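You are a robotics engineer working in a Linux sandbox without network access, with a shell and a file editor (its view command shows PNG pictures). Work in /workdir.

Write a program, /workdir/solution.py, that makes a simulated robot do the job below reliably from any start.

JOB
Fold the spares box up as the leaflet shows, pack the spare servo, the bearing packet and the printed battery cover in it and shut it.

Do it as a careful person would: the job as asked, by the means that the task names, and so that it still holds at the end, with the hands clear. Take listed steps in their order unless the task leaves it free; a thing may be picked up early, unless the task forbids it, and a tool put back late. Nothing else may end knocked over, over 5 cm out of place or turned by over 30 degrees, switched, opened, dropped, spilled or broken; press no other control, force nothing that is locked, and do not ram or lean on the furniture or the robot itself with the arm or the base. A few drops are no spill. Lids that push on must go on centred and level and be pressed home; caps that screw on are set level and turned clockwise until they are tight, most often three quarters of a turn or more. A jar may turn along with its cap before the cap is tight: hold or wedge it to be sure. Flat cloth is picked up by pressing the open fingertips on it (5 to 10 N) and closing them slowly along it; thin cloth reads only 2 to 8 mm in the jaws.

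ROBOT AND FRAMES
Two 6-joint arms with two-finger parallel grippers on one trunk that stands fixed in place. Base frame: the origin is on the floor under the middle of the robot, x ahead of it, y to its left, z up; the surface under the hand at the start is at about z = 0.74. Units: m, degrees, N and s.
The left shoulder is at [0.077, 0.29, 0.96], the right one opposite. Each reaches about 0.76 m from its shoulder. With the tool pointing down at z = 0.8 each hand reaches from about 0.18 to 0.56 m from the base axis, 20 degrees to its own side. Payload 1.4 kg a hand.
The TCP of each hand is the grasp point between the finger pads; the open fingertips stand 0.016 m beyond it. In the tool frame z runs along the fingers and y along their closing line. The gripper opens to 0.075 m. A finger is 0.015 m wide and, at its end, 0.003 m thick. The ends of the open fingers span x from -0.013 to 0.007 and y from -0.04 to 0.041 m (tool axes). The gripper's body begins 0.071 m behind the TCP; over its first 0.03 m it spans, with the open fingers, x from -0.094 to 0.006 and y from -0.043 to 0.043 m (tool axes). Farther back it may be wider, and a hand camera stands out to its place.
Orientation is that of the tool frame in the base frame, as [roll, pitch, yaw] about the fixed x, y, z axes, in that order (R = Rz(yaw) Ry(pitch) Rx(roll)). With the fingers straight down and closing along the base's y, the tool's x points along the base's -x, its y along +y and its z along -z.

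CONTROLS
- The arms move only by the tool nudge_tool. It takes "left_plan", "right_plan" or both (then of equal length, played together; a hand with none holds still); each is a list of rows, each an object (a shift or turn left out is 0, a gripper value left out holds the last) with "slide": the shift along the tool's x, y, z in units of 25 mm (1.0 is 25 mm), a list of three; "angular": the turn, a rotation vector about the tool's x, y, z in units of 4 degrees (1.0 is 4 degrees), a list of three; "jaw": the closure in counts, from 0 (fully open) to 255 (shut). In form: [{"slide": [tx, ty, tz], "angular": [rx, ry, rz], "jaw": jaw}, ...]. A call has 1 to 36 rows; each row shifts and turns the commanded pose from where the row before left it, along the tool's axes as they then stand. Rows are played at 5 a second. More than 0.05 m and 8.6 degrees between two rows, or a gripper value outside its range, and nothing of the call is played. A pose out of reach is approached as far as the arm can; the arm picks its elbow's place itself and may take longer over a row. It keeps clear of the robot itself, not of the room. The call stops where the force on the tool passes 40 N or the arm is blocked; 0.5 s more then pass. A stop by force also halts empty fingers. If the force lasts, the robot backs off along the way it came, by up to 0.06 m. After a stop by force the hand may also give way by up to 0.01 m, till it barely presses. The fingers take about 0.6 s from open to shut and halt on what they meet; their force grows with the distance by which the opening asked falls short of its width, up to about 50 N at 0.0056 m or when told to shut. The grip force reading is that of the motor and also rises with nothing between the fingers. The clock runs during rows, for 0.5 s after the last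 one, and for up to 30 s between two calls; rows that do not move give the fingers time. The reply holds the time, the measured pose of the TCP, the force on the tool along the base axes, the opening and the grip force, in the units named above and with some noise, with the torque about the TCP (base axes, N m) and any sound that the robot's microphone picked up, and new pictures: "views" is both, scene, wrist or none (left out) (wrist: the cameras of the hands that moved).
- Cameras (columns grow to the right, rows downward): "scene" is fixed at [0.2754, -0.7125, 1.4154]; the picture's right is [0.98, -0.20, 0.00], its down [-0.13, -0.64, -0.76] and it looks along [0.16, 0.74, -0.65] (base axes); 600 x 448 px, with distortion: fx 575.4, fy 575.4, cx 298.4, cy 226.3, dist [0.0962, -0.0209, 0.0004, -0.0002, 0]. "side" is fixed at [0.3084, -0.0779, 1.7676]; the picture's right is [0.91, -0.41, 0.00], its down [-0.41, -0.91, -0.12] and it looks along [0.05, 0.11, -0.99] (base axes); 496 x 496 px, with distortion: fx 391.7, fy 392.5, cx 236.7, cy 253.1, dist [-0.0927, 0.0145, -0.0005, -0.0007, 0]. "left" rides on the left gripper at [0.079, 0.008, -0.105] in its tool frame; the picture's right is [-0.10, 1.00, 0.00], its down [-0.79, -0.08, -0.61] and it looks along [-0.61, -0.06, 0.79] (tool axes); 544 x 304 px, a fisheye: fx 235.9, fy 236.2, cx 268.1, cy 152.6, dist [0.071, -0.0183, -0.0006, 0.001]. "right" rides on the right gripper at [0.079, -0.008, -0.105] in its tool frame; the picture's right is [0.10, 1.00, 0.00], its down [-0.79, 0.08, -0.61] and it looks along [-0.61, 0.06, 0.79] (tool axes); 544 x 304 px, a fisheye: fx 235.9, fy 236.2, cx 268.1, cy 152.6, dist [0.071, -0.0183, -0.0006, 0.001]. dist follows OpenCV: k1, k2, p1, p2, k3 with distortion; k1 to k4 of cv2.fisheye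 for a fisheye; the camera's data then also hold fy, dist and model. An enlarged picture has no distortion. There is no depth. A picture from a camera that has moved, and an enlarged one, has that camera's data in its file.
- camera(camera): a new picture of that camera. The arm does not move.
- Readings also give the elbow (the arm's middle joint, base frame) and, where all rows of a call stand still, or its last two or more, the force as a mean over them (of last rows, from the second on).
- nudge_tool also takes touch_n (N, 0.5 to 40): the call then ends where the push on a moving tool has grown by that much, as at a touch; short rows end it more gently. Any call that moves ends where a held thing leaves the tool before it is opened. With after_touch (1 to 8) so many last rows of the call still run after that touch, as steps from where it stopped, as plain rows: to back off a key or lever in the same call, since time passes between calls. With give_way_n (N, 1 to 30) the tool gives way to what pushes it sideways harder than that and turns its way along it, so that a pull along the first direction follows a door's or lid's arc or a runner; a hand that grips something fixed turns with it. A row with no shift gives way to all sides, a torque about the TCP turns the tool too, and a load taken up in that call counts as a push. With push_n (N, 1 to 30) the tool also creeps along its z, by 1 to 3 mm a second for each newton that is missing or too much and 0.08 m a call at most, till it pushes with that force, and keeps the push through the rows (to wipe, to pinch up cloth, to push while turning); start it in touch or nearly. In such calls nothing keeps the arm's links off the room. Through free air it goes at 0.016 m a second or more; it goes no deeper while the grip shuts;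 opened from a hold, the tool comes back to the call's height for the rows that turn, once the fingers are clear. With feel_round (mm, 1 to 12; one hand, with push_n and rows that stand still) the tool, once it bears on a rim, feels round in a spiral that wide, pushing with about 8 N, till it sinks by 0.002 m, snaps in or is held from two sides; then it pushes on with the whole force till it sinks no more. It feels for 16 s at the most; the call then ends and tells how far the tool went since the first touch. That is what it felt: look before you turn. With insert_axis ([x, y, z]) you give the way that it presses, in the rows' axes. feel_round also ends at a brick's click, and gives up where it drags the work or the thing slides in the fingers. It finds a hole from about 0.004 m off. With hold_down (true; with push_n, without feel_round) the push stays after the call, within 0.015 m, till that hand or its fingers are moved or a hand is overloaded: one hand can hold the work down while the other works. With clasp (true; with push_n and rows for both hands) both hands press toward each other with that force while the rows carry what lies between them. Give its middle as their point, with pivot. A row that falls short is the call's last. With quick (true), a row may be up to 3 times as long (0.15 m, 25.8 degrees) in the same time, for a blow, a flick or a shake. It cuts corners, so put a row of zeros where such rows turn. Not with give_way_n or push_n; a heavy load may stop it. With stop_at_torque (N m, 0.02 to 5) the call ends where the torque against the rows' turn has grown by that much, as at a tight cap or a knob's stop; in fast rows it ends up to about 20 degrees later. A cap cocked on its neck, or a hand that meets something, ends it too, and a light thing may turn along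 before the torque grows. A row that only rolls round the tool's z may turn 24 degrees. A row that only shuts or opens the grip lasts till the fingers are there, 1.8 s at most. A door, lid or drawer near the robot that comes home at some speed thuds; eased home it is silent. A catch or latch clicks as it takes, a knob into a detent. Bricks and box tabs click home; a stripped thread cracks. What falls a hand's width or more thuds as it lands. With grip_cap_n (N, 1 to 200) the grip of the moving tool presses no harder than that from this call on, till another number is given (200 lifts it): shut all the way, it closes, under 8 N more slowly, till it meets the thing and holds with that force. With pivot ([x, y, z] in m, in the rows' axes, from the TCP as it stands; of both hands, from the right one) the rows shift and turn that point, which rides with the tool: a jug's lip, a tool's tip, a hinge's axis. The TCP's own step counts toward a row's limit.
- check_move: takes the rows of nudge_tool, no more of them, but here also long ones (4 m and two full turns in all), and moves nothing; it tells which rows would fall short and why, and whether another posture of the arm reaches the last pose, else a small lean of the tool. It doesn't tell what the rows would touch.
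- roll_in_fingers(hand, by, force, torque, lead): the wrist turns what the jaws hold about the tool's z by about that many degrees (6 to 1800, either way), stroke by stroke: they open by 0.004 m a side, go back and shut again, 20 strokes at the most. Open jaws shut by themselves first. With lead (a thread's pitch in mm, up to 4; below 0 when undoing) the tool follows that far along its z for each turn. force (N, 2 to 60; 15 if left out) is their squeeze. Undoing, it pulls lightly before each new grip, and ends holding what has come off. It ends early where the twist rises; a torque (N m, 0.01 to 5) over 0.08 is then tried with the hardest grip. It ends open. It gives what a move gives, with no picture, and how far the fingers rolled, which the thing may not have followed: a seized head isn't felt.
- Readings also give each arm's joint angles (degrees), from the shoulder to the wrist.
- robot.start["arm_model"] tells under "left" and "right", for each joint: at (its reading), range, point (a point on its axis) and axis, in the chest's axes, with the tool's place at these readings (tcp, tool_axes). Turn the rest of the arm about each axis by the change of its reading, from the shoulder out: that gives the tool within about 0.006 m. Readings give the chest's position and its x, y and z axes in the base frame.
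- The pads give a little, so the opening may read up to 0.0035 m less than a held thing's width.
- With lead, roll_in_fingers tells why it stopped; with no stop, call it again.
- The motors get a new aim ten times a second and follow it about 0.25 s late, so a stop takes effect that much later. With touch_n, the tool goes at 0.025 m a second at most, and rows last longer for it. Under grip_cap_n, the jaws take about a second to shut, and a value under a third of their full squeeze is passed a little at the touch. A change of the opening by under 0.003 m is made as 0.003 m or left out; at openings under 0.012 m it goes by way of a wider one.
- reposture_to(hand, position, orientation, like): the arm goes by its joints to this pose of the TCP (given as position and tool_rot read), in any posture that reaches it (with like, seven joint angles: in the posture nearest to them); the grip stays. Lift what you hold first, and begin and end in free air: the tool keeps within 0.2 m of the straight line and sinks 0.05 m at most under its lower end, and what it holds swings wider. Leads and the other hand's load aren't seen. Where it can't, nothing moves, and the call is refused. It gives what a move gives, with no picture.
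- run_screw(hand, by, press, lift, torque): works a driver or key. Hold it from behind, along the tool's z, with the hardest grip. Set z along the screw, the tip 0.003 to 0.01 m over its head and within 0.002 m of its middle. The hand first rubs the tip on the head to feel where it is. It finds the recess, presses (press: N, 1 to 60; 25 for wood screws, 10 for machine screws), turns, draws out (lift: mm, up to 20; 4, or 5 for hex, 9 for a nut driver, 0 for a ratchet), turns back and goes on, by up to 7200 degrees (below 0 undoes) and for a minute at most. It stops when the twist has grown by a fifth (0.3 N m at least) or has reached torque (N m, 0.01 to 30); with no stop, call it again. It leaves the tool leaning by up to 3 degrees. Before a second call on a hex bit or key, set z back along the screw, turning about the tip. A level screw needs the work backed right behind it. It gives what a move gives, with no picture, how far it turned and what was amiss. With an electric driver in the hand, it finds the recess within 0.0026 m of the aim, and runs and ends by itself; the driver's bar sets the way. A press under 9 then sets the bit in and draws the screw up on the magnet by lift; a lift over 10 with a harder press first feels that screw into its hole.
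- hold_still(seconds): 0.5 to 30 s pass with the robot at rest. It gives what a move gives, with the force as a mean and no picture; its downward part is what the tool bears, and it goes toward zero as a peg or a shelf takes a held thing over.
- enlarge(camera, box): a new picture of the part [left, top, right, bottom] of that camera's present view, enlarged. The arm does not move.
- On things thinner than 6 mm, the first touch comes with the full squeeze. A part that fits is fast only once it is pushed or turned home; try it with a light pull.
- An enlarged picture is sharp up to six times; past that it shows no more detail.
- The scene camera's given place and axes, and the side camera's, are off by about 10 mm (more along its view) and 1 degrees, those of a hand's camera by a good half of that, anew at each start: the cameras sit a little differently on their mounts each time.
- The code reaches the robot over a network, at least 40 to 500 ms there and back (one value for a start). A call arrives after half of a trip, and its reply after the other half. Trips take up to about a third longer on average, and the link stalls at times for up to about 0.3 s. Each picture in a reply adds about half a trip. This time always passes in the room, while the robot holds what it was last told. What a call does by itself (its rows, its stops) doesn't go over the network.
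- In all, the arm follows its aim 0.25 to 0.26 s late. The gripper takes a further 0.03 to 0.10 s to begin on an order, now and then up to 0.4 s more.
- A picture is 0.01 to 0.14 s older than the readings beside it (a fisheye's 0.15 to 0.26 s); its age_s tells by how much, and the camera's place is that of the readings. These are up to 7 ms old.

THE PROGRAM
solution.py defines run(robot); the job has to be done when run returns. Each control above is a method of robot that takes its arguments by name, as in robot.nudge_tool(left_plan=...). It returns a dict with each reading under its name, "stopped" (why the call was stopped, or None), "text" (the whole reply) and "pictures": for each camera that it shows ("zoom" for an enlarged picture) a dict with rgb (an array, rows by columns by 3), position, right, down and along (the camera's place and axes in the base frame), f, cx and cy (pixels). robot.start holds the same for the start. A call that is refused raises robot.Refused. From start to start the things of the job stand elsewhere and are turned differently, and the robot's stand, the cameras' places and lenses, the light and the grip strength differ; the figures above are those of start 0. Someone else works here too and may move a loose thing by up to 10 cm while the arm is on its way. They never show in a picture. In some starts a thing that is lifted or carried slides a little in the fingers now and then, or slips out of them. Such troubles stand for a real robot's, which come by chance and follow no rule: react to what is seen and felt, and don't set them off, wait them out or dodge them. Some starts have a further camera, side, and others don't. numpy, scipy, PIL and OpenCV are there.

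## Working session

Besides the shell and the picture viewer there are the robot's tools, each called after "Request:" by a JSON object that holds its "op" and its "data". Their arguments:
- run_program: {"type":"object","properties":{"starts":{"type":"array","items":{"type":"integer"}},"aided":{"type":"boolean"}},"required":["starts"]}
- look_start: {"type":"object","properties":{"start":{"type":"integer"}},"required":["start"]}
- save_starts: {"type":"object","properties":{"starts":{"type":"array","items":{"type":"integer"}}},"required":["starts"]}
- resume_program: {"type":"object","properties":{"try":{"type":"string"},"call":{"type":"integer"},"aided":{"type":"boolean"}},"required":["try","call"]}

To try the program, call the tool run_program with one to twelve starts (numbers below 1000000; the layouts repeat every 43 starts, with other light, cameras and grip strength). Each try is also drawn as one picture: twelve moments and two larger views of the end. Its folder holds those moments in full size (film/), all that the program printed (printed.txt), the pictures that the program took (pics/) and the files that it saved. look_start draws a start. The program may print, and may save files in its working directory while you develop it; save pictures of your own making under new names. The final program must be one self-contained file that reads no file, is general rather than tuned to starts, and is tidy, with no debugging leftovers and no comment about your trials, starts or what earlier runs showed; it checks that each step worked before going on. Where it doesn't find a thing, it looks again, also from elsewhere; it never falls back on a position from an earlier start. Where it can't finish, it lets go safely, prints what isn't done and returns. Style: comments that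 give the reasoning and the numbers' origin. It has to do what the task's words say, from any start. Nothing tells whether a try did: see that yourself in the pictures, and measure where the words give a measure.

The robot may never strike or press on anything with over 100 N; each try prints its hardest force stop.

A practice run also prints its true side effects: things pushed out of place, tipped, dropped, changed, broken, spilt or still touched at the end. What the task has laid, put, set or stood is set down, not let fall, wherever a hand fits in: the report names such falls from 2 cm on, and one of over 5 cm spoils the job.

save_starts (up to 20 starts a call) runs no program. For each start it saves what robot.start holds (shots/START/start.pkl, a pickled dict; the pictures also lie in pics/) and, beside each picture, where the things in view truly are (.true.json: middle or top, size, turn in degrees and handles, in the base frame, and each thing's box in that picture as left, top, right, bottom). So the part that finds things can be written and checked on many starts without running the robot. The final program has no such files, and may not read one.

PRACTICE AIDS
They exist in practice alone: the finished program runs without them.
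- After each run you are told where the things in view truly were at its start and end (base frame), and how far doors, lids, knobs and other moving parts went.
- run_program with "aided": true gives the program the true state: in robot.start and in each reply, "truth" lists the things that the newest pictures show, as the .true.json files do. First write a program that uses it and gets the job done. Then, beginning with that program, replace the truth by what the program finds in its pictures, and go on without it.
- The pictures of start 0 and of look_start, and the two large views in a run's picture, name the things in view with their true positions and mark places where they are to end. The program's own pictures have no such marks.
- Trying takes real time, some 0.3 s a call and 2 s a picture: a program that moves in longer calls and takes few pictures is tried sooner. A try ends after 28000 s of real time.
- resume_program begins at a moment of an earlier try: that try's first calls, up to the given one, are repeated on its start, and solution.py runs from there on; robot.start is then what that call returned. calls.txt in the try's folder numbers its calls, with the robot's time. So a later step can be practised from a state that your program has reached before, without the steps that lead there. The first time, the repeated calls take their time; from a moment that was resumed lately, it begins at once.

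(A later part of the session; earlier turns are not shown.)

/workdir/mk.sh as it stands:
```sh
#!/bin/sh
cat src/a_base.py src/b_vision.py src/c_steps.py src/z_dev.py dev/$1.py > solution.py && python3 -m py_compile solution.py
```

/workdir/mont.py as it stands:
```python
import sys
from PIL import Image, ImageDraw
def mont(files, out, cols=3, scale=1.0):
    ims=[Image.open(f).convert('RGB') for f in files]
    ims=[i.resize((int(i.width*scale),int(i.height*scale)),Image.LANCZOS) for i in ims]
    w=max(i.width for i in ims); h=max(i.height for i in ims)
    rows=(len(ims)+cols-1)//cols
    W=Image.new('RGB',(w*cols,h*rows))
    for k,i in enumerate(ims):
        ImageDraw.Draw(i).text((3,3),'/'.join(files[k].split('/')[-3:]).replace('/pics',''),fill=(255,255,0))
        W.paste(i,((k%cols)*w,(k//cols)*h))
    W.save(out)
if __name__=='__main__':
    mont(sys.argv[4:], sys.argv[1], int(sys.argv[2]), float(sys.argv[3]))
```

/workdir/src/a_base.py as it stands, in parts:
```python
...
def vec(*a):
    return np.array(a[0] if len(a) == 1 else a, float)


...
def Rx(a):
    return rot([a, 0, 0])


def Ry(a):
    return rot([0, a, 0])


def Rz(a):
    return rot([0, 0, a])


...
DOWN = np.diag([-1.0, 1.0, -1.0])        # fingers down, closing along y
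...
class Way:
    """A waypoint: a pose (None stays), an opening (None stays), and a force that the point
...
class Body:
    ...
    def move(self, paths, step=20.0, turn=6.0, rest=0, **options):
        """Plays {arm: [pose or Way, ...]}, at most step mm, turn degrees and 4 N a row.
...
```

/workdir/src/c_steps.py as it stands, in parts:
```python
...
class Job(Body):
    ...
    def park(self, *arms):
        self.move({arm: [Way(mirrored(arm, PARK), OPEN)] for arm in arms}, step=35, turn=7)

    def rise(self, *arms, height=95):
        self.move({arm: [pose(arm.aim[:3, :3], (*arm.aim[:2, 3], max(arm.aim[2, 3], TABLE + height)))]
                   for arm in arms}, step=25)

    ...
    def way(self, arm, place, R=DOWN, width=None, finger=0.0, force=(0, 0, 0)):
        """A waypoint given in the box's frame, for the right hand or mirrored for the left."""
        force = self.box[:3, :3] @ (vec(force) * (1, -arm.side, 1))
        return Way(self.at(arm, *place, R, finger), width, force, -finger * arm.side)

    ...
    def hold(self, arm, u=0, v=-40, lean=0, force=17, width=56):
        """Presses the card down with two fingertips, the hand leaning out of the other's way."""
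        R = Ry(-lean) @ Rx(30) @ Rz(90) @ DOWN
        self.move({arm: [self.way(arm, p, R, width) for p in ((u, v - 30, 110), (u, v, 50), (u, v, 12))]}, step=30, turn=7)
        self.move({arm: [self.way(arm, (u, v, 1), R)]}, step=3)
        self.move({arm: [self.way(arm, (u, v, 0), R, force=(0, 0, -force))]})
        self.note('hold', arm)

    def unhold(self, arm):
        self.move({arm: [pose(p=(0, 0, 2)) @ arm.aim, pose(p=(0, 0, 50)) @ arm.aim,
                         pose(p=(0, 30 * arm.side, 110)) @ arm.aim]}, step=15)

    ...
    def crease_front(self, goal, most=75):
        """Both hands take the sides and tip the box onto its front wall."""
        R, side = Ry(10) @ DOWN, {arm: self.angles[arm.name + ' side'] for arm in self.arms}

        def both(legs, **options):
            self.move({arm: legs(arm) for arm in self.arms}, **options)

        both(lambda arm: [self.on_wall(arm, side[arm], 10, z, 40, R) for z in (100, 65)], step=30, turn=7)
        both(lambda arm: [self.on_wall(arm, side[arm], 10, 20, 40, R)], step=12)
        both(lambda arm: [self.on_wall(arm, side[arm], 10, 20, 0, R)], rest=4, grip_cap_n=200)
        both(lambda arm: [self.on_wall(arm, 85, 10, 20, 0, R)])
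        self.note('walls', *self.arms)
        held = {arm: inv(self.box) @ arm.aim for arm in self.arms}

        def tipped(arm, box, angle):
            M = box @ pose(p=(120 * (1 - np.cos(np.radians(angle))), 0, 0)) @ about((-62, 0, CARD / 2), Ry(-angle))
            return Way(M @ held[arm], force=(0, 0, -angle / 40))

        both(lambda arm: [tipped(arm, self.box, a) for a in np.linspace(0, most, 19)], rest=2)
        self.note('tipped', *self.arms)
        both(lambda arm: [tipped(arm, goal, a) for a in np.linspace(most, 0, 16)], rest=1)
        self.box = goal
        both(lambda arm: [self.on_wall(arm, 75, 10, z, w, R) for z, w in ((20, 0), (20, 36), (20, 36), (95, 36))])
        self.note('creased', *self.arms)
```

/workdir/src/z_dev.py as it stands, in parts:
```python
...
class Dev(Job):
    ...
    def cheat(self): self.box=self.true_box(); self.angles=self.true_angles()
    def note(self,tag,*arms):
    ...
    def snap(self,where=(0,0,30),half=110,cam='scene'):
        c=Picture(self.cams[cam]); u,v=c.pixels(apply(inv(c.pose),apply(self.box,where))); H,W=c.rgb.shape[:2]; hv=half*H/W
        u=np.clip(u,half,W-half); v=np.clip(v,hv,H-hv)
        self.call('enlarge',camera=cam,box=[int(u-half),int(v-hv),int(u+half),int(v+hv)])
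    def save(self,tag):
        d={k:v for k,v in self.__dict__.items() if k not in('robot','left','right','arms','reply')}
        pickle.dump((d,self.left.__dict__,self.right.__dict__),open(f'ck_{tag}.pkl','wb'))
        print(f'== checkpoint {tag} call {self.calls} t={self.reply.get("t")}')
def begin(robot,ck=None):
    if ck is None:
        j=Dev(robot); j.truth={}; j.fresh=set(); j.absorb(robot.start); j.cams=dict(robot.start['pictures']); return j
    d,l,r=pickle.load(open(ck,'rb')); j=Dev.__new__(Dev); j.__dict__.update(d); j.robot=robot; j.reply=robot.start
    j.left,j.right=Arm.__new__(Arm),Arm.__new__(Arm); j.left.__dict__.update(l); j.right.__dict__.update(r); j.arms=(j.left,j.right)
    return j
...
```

View /tmp/a.png

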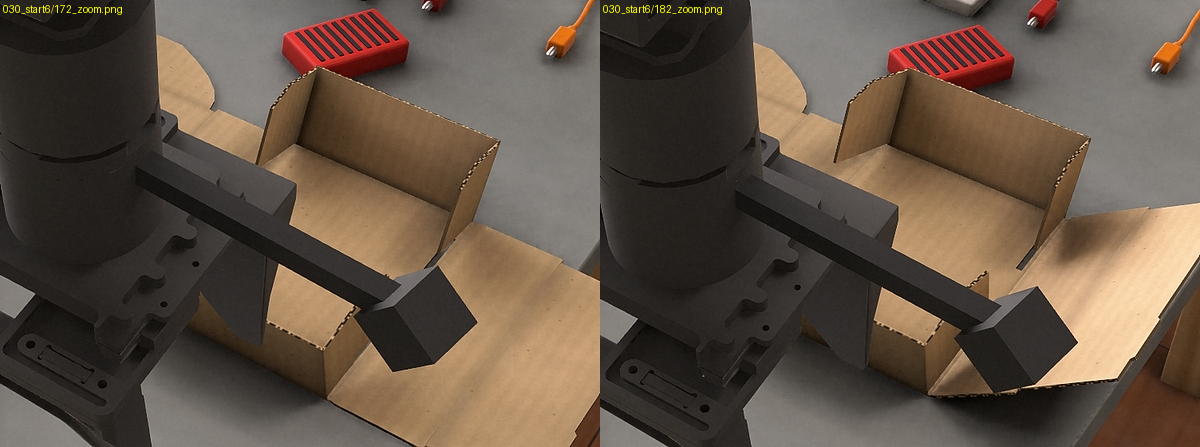

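```bash
cd /workdir; cat >> src/c_steps.py <<'E'

    def roll_front(self, arm, v=-20):
        """One hand raises the front wall and rolls the inner wall over it till the tabs lock."""

        def tips_at(far, near=None, lean=0, tilt=10, push=(0, 0)):
            du, dz = vec(far) - near if near else (0, 0)
            R = Ry(-np.degrees(np.arctan2(dz, du)) if near else -lean) @ Rx(tilt) @ Rz(90) @ DOWN
            width = np.hypot(du, dz)
            return self.way(arm, (far[0], v, far[1]), R, width, -width / 2, (push[0], 0, push[1]))

        self.move({arm: [tips_at((-168, 110), lean=10, tilt=0), tips_at((-168, 54), lean=10, tilt=0)]}, step=20, turn=7)
        self.note('before', arm)
        self.move({arm: [tips_at((-141, 58), lean=15, tilt=3), tips_at((-111, 83), lean=24, push=(1, 0)),
                         tips_at((-85, 92), lean=28, push=(1.5, 0))]}, step=7)
        self.note('raised', arm)
        self.move({arm: [tips_at((-62, 93), (-106, 70), push=(1.5, 0)), tips_at((-41, 88), (-94, 60), push=(2, -1)),
                         tips_at((-29, 77), (-84, 49), push=(1.5, -1.5))]}, step=5)
        self.note('over', arm)
        self.move({arm: [tips_at((-23, 65), (-72, 42), push=(1.5, -2)), tips_at((-22, 55), (-65, 38), push=(2, -2.5))]}, step=4)
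        self.note('level', arm)
        self.snap()
        self.move({arm: [tips_at((-27, 36), (-64, 26), push=(1, -2.5)), tips_at((-38, 24), (-64, 20), push=(0, -1.5))]}, step=4)
        self.note('down', arm)
        self.move({arm: [tips_at((-52, 19), (-64, 19))]}, step=3, grip_cap_n=30)
        self.note('near', arm)
        self.move({arm: [tips_at((-60, 19))]}, rest=5)
        self.note('shut', arm)
        self.snap()
        self.move({arm: [Way(width=30), Way(width=30), Way(width=30)]})
        self.note('open', arm)
        self.rise(arm, height=90)
E
sed -i 's/side\[arm\], 10, z, 40/side[arm], 0, z, 40/; s/side\[arm\], 10, 20,/side[arm], 0, 24,/g; s/85, 10, 20, 0/85, 0, 24, 0/; s/75, 10, z, w, R) for z, w in ((20, 0), (20, 36), (20, 36)/75, 0, z, w, R) for z, w in ((24, 0), (24, 36), (24, 36)/' src/c_steps.py; grep -n "on_wall(arm" src/c_steps.py
cat > dev/x7.py <<'E'
def experiment(robot):
    j=begin(robot,'/workdir/runs/030_start6/ck_tipped.pkl'); L,R=j.arms
    j.cheat(); j.hold(L,22,-35,width=12,force=20)
    j.cheat(); j.roll_front(R)
    j.park(R); j.unhold(L); j.park(L); j.snap(); j.note('end'); j.save('front')
E
./mk.sh x7
```

```text
151:            return self.on_wall(arm, side, end * (59.7 + out), z, width, Rz(end * askew) @ R, (end, angle))
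186:        both(lambda arm: [self.on_wall(arm, side[arm], 0, z, 40, R) for z in (100, 65)], step=30, turn=7)
187:        both(lambda arm: [self.on_wall(arm, side[arm], 0, 24, 40, R)], step=12)
188:        both(lambda arm: [self.on_wall(arm, side[arm], 0, 24, 0, R)], rest=4, grip_cap_n=200)
189:        both(lambda arm: [self.on_wall(arm, 85, 0, 24, 0, R)])
201:        both(lambda arm: [self.on_wall(arm, 75, 0, z, w, R) for z, w in ((24, 0), (24, 36), (24, 36), (95, 36))])
```

Request:
{"op": "resume_program", "data": {"try": "030_start6", "call": 141, "aided": true}}

```text
start 6: the program ran to its end; ended at 406 s after 18 calls; force stops 0; side effects: none; picture: runs/031_start6/film.png
truly, at the start (base frame, m): spares box middle [0.373, 0.037, 0.741], turned -91.0 degrees; spare servo middle [0.334, 0.242, 0.75], turned -49.0 degrees; spares box inside top [0.374, 0.037, 0.742], turned -91.0 degrees; bearing packet middle [0.511, 0.222, 0.749], turned 95.0 degrees; printed battery cover middle [0.392, -0.167, 0.749], turned 151.0 degrees; spares box right front ear middle [0.281, -0.074, 0.741], turned to -0.0 degrees (shut 90.0, open 0.0); spares box left side middle [0.375, 0.15, 0.741], turned to -0.0 degrees (shut 90.0, open 0.0); spares box left front ear middle [0.286, 0.152, 0.741], turned to -0.0 degrees (shut 90.0, open 0.0); spares box right side middle [0.37, -0.076, 0.741], turned to -0.0 degrees (shut 90.0, open 0.0); spares box front wall middle [0.284, 0.039, 0.741], turned to -0.0 degrees (shut 90.0, open 0.0); spares box wall top middle [0.254, 0.04, 0.741], turned to -0.0 degrees (shut 90.0, open 0.0); spares box inner wall middle [0.225, 0.04, 0.741], turned to -0.0 degrees (shut 90.0, open 0.0); spares box left back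 ear middle [0.464, 0.148, 0.741], turned to 0.0 degrees (shut 90.0, open 0.0); white tray middle [0.465, 0.405, 0.758], turned -90.0 degrees; spares box right back ear middle [0.459, -0.077, 0.741], turned to 0.0 degrees (shut 90.0, open 0.0); orange plug middle [0.345, -0.262, 0.746], turned -90.0 degrees
truly, at the end (base frame, m): spares box middle [0.39, 0.005, 0.741], turned -89.0 degrees; spare servo middle [0.334, 0.242, 0.75], turned -49.0 degrees; spares box inside top [0.392, 0.005, 0.742], turned -89.0 degrees; bearing packet middle [0.511, 0.222, 0.749], turned 95.0 degrees; printed battery cover middle [0.456, -0.169, 0.749], turned 150.0 degrees; orange plug middle [0.345, -0.262, 0.746], turned -90.0 degrees; yellow plug middle [0.3, -0.382, 0.746], turned -90.0 degrees; red plug middle [0.435, -0.262, 0.746], turned -90.0 degrees; blue plug middle [0.39, -0.382, 0.746], turned -90.0 degrees; spares box left front ear middle [0.328, 0.078, 0.779], turned to 87.2 degrees (shut 90.0, open 0.0); spares box right front ear middle [0.331, -0.07, 0.779], turned to 87.3 degrees (shut 90.0, open 0.0); spares box left side middle [0.389, 0.105, 0.764], turned to 60.0 degrees (shut 90.0, open 0.0); spares box right side middle [0.392, -0.095, 0.764], turned to 60.0 degrees (shut 90.0, open 0.0); white tray middle [0.465, 0.405, 0.758], turned -90.0 degrees; spares box left back ear middle [0.45, 0.081, 0.779], turned to 86.6 degrees (shut 90.0, open 0.0); spares box right back ear middle [0.455, -0.069, 0.778], turned to 82.0 degrees (shut 90.0, open 0.0)
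truly, parts that move: spares box right front ear turns from 90 (shut) to 0 (open) degrees: -0 at the start, -1 to 163.3 on the way, 87.3 at the end; spares box left side turns from 90 (shut) to 0 (open) degrees: -0 at the start, -0 to 88 on the way, 60 at the end; spares box left front ear turns from 90 (shut) to 0 (open) degrees: -0 at the start, -1 to 163.2 on the way, 87.2 at the end; spares box right side turns from 90 (shut) to 0 (open) degrees: -0 at the start, -0 to 88.1 on the way, 60 at the end; spares box front wall turns from 90 (shut) to 0 (open) degrees: -0 at the start, -0 to 113.6 on the way, 62.4 at the end; spares box wall top turns from 90 (shut) to 0 (open) degrees: -0 at the start, -1.3 to 7.9 on the way, 1.4 at the end; spares box inner wall turns from 90 (shut) to 0 (open) degrees: -0 at the start, -1.3 to 6.9 on the way, 1.4 at the end; spares box left back ear turns from 90 (shut) to 0 (open) degrees: 0 at the start, -1 to 172.1 on the way, 86.6 at the end
```

```bash
cd /workdir; ./lg 250; python3 mont.py /tmp/a.png 3 0.9 $(ls -d runs/* | tail -1)/pics/*zoom.png
```

```text
# runs/031_start6
144 hold       fr=36 Lbe=87 Lfe=86 Lw?=1 Ls=73 Rbe=82 Rfe=86 Rw?=1 Rs=73 top=1 | dbox[0. 0. 0.] z0 t0 | L[15.6 37.4 -0.6] lag[ 6. -2.  1. -1. -1.  0.] w12 g0 F[-0.  1. 22.]
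145 before     fr=36 Lbe=87 Lfe=86 Lw?=1 Ls=73 Rbe=82 Rfe=86 Rw?=1 Rs=73 top=1 | dbox[0. 0. 0.] z0 t0 | R[-169.5  -19.7   52.2] lag[ 2. -0.  2.  0. -0. -0.] w0 g40 F[1. 0. 2.]
146 raised     fr=74 in=4 Lbe=87 Lfe=86 Lw?=1 Ls=73 Rbe=82 Rfe=86 Rw?=1 Rs=73 top=4 | dbox[0. 0. 0.] z0 t0 | R[-82.1 -17.7  93.2] lag[-3. -2. -1. -1.  0.  1.] w0 g40 F[-1. -0. -2.]
   NOTE 147 None ['right hand out of reach, approached as far as the arm can: row 11 (row 11: the arm would meet the other arm; short by 0.005 m and 0.0 degrees)']
147 over       fr=107 in=7 Lbe=87 Lfe=129 Lw?=1 Ls=68 Rbe=82 Rfe=129 Rw?=1 Rs=67 top=8 | dbox[0. 0. 0.] z0 t0 | R[-56.9 -19.1  68.2] lag[0. 0. 0. 0. 0. 0.] w60 g0 F[-2. -1.  2.]
   NOTE 148 None ['right hand out of reach, approached as far as the arm can: row 1 (row 1: the arm would meet the other arm; short by 0.008 m and 1.0 degrees)']
148 level      fr=107 in=7 Lbe=87 Lfe=129 Lw?=1 Ls=68 Rbe=82 Rfe=129 Rw?=1 Rs=67 top=8 | dbox[0. 0. 0.] z0 t0 | R[-56.8 -19.   68.2] lag[0. 0. 0. 0. 0. 0.] w60 g0 F[-1. -1.  1.]
   NOTE 150 None ['right hand out of reach, approached as far as the arm can: row 1 (row 1: the arm would meet the other arm; short by 0.009 m and 2.0 degrees)']
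150 down       fr=106 in=6 Lbe=87 Lfe=128 Lw?=1 Ls=67 Rbe=82 Rfe=128 Rw?=1 Rs=67 top=7 | dbox[0. 0. 0.] z0 t0 | R[-56.7 -19.   68.2] lag[0. 0. 0. 0. 0. 0.] w57 g0 F[-2. -1.  2.]
   NOTE 151 None ['right hand out of reach, approached as far as the arm can: row 3 (row 3: the arm would meet the other arm; short by 0.003 m and 2.0 degrees)']
151 near       fr=111 in=3 Lbe=87 Lfe=132 Lw?=1 Ls=64 Rbe=82 Rfe=132 Rw?=1 Rs=64 top=4 | dbox[0. 0. 0.] z0 t0 | R[-56.4 -17.1  61. ] lag[0. 0. 0. 0. 0. 0.] w49 g0 F[-1. -2.  1.]
   NOTE 152 None ['right hand out of reach, approached as far as the arm can: row 2 (row 2: the arm would meet the other arm; short by 0.005 m and 3.0 degrees)']
152 shut       fr=114 in=-1 Lbe=87 Lfe=134 Lw?=1 Ls=62 Rbe=82 Rfe=133 Rw?=1 Rs=61 top=-1 | dbox[0. 0. 0.] z0 t0 | R[-56.8 -15.5  45. ] lag[0. 0. 0. 0. 0. 0.] w30 g0 F[-0. -0.  2.]
154 open       fr=113 in=-1 Lbe=87 Lfe=132 Lw?=1 Ls=61 Rbe=82 Rfe=132 Rw?=1 Rs=61 top=-1 | dbox[0. 0. 0.] z0 t0 | R[-58.2 -15.6  44.7] lag[ 1.  0.  0.  0. -0. -0.] w30 g0 F[-2. -0.  2.]
   NOTE 155 None ['right hand out of reach, approached as far as the arm can: row 1 (row 1: the arm would meet the other arm; short by 0.012 m and 0.0 degrees)']
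159 end        fr?=62 in?=1 Lbe=87 Lfe=87 Lw?=1 Ls=60 Rbe=82 Rfe=87 Rw?=1 Rs=60 top?=1 | dbox[0. 0. 0.] z0 t0
== checkpoint front call 159 t=None
```

View /tmp/a.png

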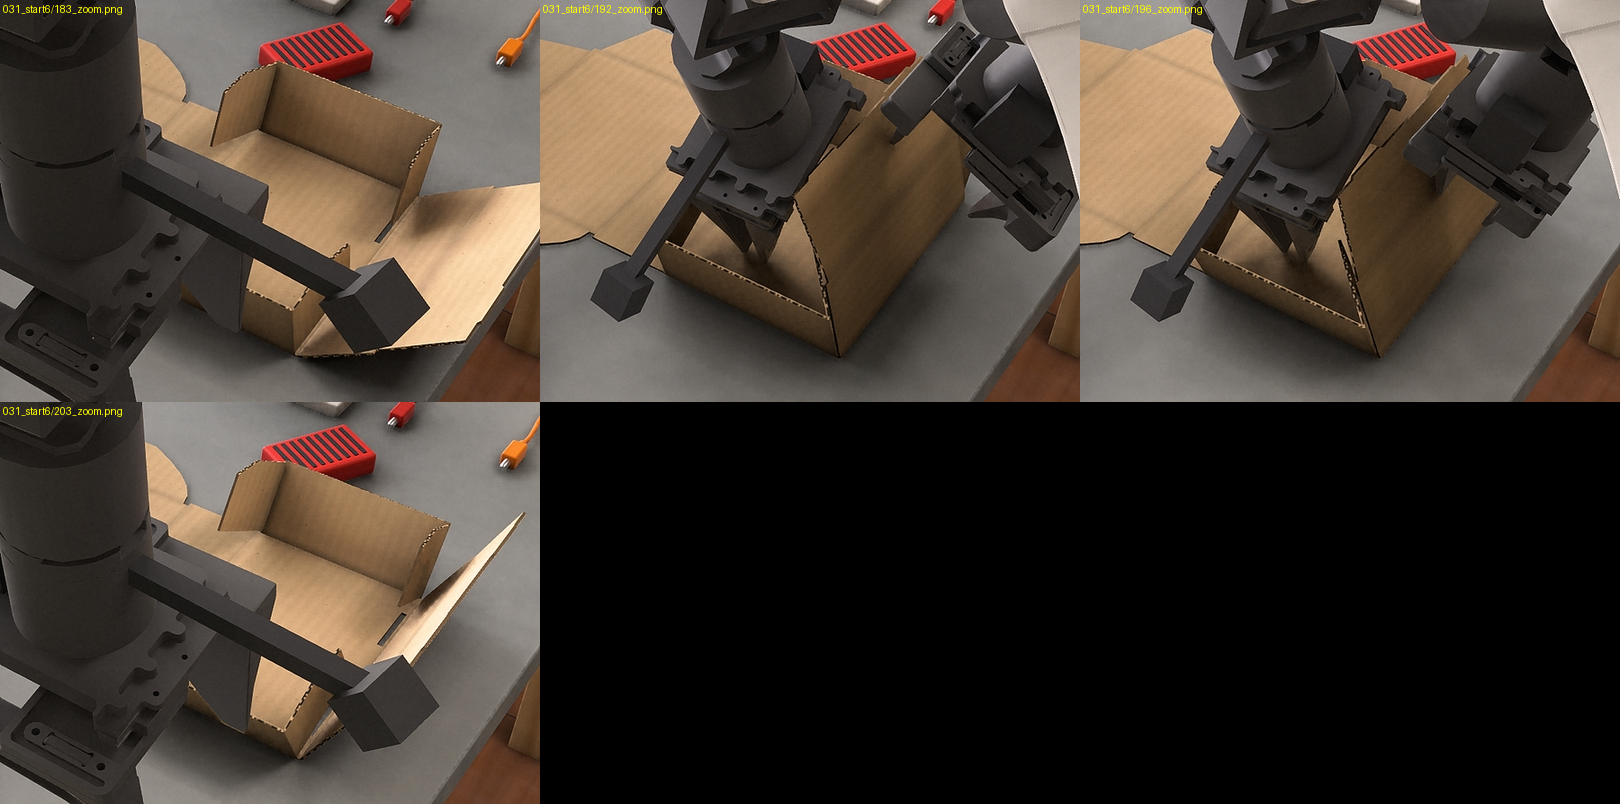

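```bash
cd /workdir && cat src/a_base.py
```

```text
import cv2
import numpy as np
from scipy.optimize import least_squares
from scipy.spatial.transform import Rotation


# ------------------------------------------------------------------ geometry
# Lengths are in mm and angles in degrees; a pose is a 4 x 4 matrix.

def vec(*a):
    return np.array(a[0] if len(a) == 1 else a, float)


def rot(v):
    """Rotation matrix of a rotation vector."""
    return cv2.Rodrigues(np.radians(vec(v)))[0]


def rotvec(R):
    return Rotation.from_matrix(R).as_rotvec(degrees=True)


def Rx(a):
    return rot([a, 0, 0])


def Ry(a):
    return rot([0, a, 0])


def Rz(a):
    return rot([0, 0, a])


def pose(R=np.eye(3), p=(0, 0, 0)):
    M = np.eye(4)
    M[:3, :3], M[:3, 3] = R, p
    return M


def inv(M):
    return pose(M[:3, :3].T, -M[:3, :3].T @ M[:3, 3])


def apply(M, points):
    return np.asarray(points, float) @ M[:3, :3].T + M[:3, 3]


def about(point, R):
    """The turn R about a point."""
    return pose(R, vec(point) - R @ vec(point))


def twist(x):
    return pose(rot(x[3:6]), x[:3])


def gap(a, b):
    """Shift and turn, in the outer frame, that lead from pose a to pose b."""
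    return np.r_[b[:3, 3] - a[:3, 3], rotvec(b[:3, :3] @ a[:3, :3].T)]


def on_table(x, y, yaw):
    return pose(Rz(yaw), (x, y, TABLE))


def yaw_of(M):
    return np.degrees(np.arctan2(M[1, 0], M[0, 0]))


TABLE = 740.0
DOWN = np.diag([-1.0, 1.0, -1.0])        # fingers down, closing along y
MIRROR = np.diag([1.0, -1.0, 1.0, 1.0])  # makes a left-hand pose of a right-hand one
TIP = pose(p=(0, 0, 16))                 # the fingers' ends, seen from the TCP
OPEN = 75.0


class Failed(Exception):
    """A step could not be done."""


# ---------------------------------------------------------------------- arms

class Arm:
    """One arm. Its poses are those of the point midway between the fingers' ends."""

    JOINTS = [0, 1, 3, 4, 5, 6]          # the model's third joint is a dummy
    # How far each joint trails its command in the direction it last moved (its friction
    # over its stiffness); found by comparing commanded with measured joint angles.
    TRAIL = vec(0.24, 0.94, 0.57, 0.62, 0.48, 0.41)
    # The joints' stiffness in N mm per radian: the slope of their torque over their lag.
    STIFFNESS = vec(80, 80, 80, 10, 10, 10) * 1e3
    wrench = np.zeros(6)                 # force (N) and torque (N mm) that the hand is to exert

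    def __init__(self, name, start):
        self.name = name
        self.side = 1 if name == 'left' else -1
        model, chest = start['arm_model'][name], vec(start['chest position'])
        self.q0 = vec(model['at'])[self.JOINTS]
        self.range = vec(model['range'])[self.JOINTS]
        self.points = (vec(model['point'])[self.JOINTS] + chest) * 1e3
        self.axes = vec(model['axis'])[self.JOINTS]
        self.axes /= np.linalg.norm(self.axes, axis=1)[:, None]
        axes = Rotation.from_matrix(vec(model['tool_axes']).T).as_matrix()
        self.home = pose(axes, (vec(model['tcp']) + chest) * 1e3) @ TIP
        self.offset = np.zeros(6)        # true joint angles minus the readings
        self.mount = np.eye(4)           # true camera pose in its nominal frame
        self.read(start)
        self.resync()

    def forward(self, q):
        """Pose and Jacobian (per degree) at the joint angles q."""
        M, points, axes = np.eye(4), [], []
        for point, axis, angle in zip(self.points, self.axes, q - self.q0):
            points.append(apply(M, point))
            axes.append(M[:3, :3] @ axis)
            M = M @ about(point, rot(axis * angle))
        M = M @ self.home
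        return M, np.vstack([np.radians(np.cross(axes, M[:3, 3] - points)).T, vec(axes).T])

    def solve(self, target, q, margin=2.0):
        """Joint angles near q for a pose, a margin inside their range, and the miss in mm."""
        weight = vec(1, 1, 1, 2, 2, 2)
        low = self.range[:, 0] + self.offset + margin
        high = self.range[:, 1] + self.offset - margin
        for _ in range(30):
            M, J = self.forward(q)
            e, J = gap(M, target) * weight, J * weight[:, None]
            if np.linalg.norm(e) < 0.05:
                break
            pull = J.T @ e
            J = J * ~((q <= low) & (pull < 0) | (q >= high) & (pull > 0))
            dq = np.linalg.solve(J.T @ J + 0.01 * np.eye(6), J.T @ e)
            if np.abs(dq).max() < 0.002:
                break
            q = np.clip(q + dq * min(1, 20 / np.abs(dq).max()), low, high)
        return q, np.linalg.norm(e)

    def read(self, reply):
        n = self.name
        R = Rotation.from_euler('xyz', reply[n + '_tool_rot'], degrees=True).as_matrix()
        self.reading = pose(R, vec(reply[n + '_position']) * 1e3) @ TIP
        self.q = vec(reply[n + '_joint angles'])[self.JOINTS]
        self.width = reply[n + '_gripper_width'] * 1e3
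        self.grip = reply[n + '_finger_force']
        self.force = vec(reply[n + '_wrist_force'])

    def corrected(self, q, reading, offset):
        return self.forward(q + offset)[0] @ inv(self.forward(q)[0]) @ reading

    @property
    def now(self):
        """Where the fingertips truly are."""
        return self.corrected(self.q, self.reading, self.offset)

    def resync(self):
        """After a stop the robot takes the measured pose for its command."""
        self.sent = self.reading
        self.aim, self.aim_q, self.lead = self.now, self.q + self.offset, np.zeros(6)
        self.wrench = np.zeros(6)

    def spring(self, q, wrench):
        """How far the joints' commands must lie beyond q for the hand to exert a wrench."""
        J = self.forward(q)[1]
        return np.degrees((np.degrees(J[:3].T) @ wrench[:3] + J[3:].T @ wrench[3:]) / self.STIFFNESS)

    def row(self, target, wrench):
        """The row that brings the fingertips to a pose and has them exert a wrench there."""
        q, _ = self.solve(target, self.aim_q)
        self.lead = np.clip(self.lead + 2 * (q - self.aim_q), -self.TRAIL, self.TRAIL)
        self.wrench = wrench
        command = self.forward(q - self.offset + self.lead + self.spring(q, wrench))[0]
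        step = TIP @ inv(self.sent) @ command @ inv(TIP)
        # A row may go 50 mm and 8.6 degrees; what is left over goes into the next one.
        x = gap(np.eye(4), step)
        x /= max(1, np.linalg.norm(x[:3]) / 49, np.linalg.norm(x[3:]) / 8.5)
        self.aim, self.aim_q, self.sent = target, q, self.sent @ inv(TIP) @ twist(x) @ TIP
        return {'slide': (x[:3] / 25).round(5).tolist(), 'angular': (x[3:] / 4).round(5).tolist()}


class Way:
    """A waypoint: a pose (None stays), an opening (None stays), and a force that the point
    `finger` mm along the closing line is to exert. All are reached by degrees."""

    def __init__(self, pose=None, width=None, force=(0, 0, 0), finger=0.0):
        self.pose, self.width = pose, width
        self.wrench = np.r_[force, np.cross(pose[:3, 1] * finger, force) if finger else (0, 0, 0)]


class Body:
    """Both arms, moved through lists of fingertip poses."""

    def __init__(self, robot):
        self.robot = robot
        self.left, self.right = Arm('left', robot.start), Arm('right', robot.start)
        self.arms = (self.left, self.right)
        self.reply = robot.start

    def call(self, control, **arguments):
        self.reply = getattr(self.robot, control)(**arguments)
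        for arm in self.arms:
            if arm.name + '_position' in self.reply:
                arm.read(self.reply)
        return self.reply

    def move(self, paths, step=20.0, turn=6.0, rest=0, **options):
        """Plays {arm: [pose or Way, ...]}, at most step mm, turn degrees and 4 N a row.

        Returns False where the robot stopped early."""
        paths = {arm: [w if isinstance(w, Way) else Way(w) for w in path] for arm, path in paths.items()}
        rows = {arm: [] for arm in paths}
        opening = {arm: arm.width for arm in paths}
        for ways in zip(*paths.values()):
            legs = [(arm, way, arm.aim, gap(arm.aim, arm.aim if way.pose is None else way.pose), arm.wrench)
                    for arm, way in zip(paths, ways)]
            count = max(max(np.linalg.norm(d[:3]) / step, np.linalg.norm(d[3:]) / turn,
                            np.linalg.norm((way.wrench - wrench)[:3]) / 4) for _, way, _, d, wrench in legs)
            count = max(1, int(np.ceil(count - 1e-6)))
            for arm, way, first, d, wrench in legs:
                for t in np.arange(1, count + 1) / count:
                    row = arm.row(pose(rot(d[3:] * t) @ first[:3, :3], first[:3, 3] + d[:3] * t),
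                                  wrench + (way.wrench - wrench) * t)
                    if way.width is not None:
                        asked = opening[arm] + (way.width - opening[arm]) * t
                        row['jaw'] = int(round(255 * np.clip(1 - asked / OPEN, 0, 1)))
                    rows[arm].append(row)
                if way.width is not None:
                    opening[arm] = way.width
        for arm in paths:
            rows[arm] += [arm.row(arm.aim, arm.wrench) for _ in range(rest)]
        for first in range(0, len(rows[arm]), 36):
            plans = {arm.name + '_plan': rows[arm][first:first + 36] for arm in paths}
            reply = self.call('nudge_tool', **plans, **options)
            if reply['stopped'] or 'out of reach' in reply['text']:
                for arm in self.arms:
                    if reply['stopped'] or arm.name + ' hand out of reach' in reply['text']:
                        arm.resync()
                return False
        return True
```

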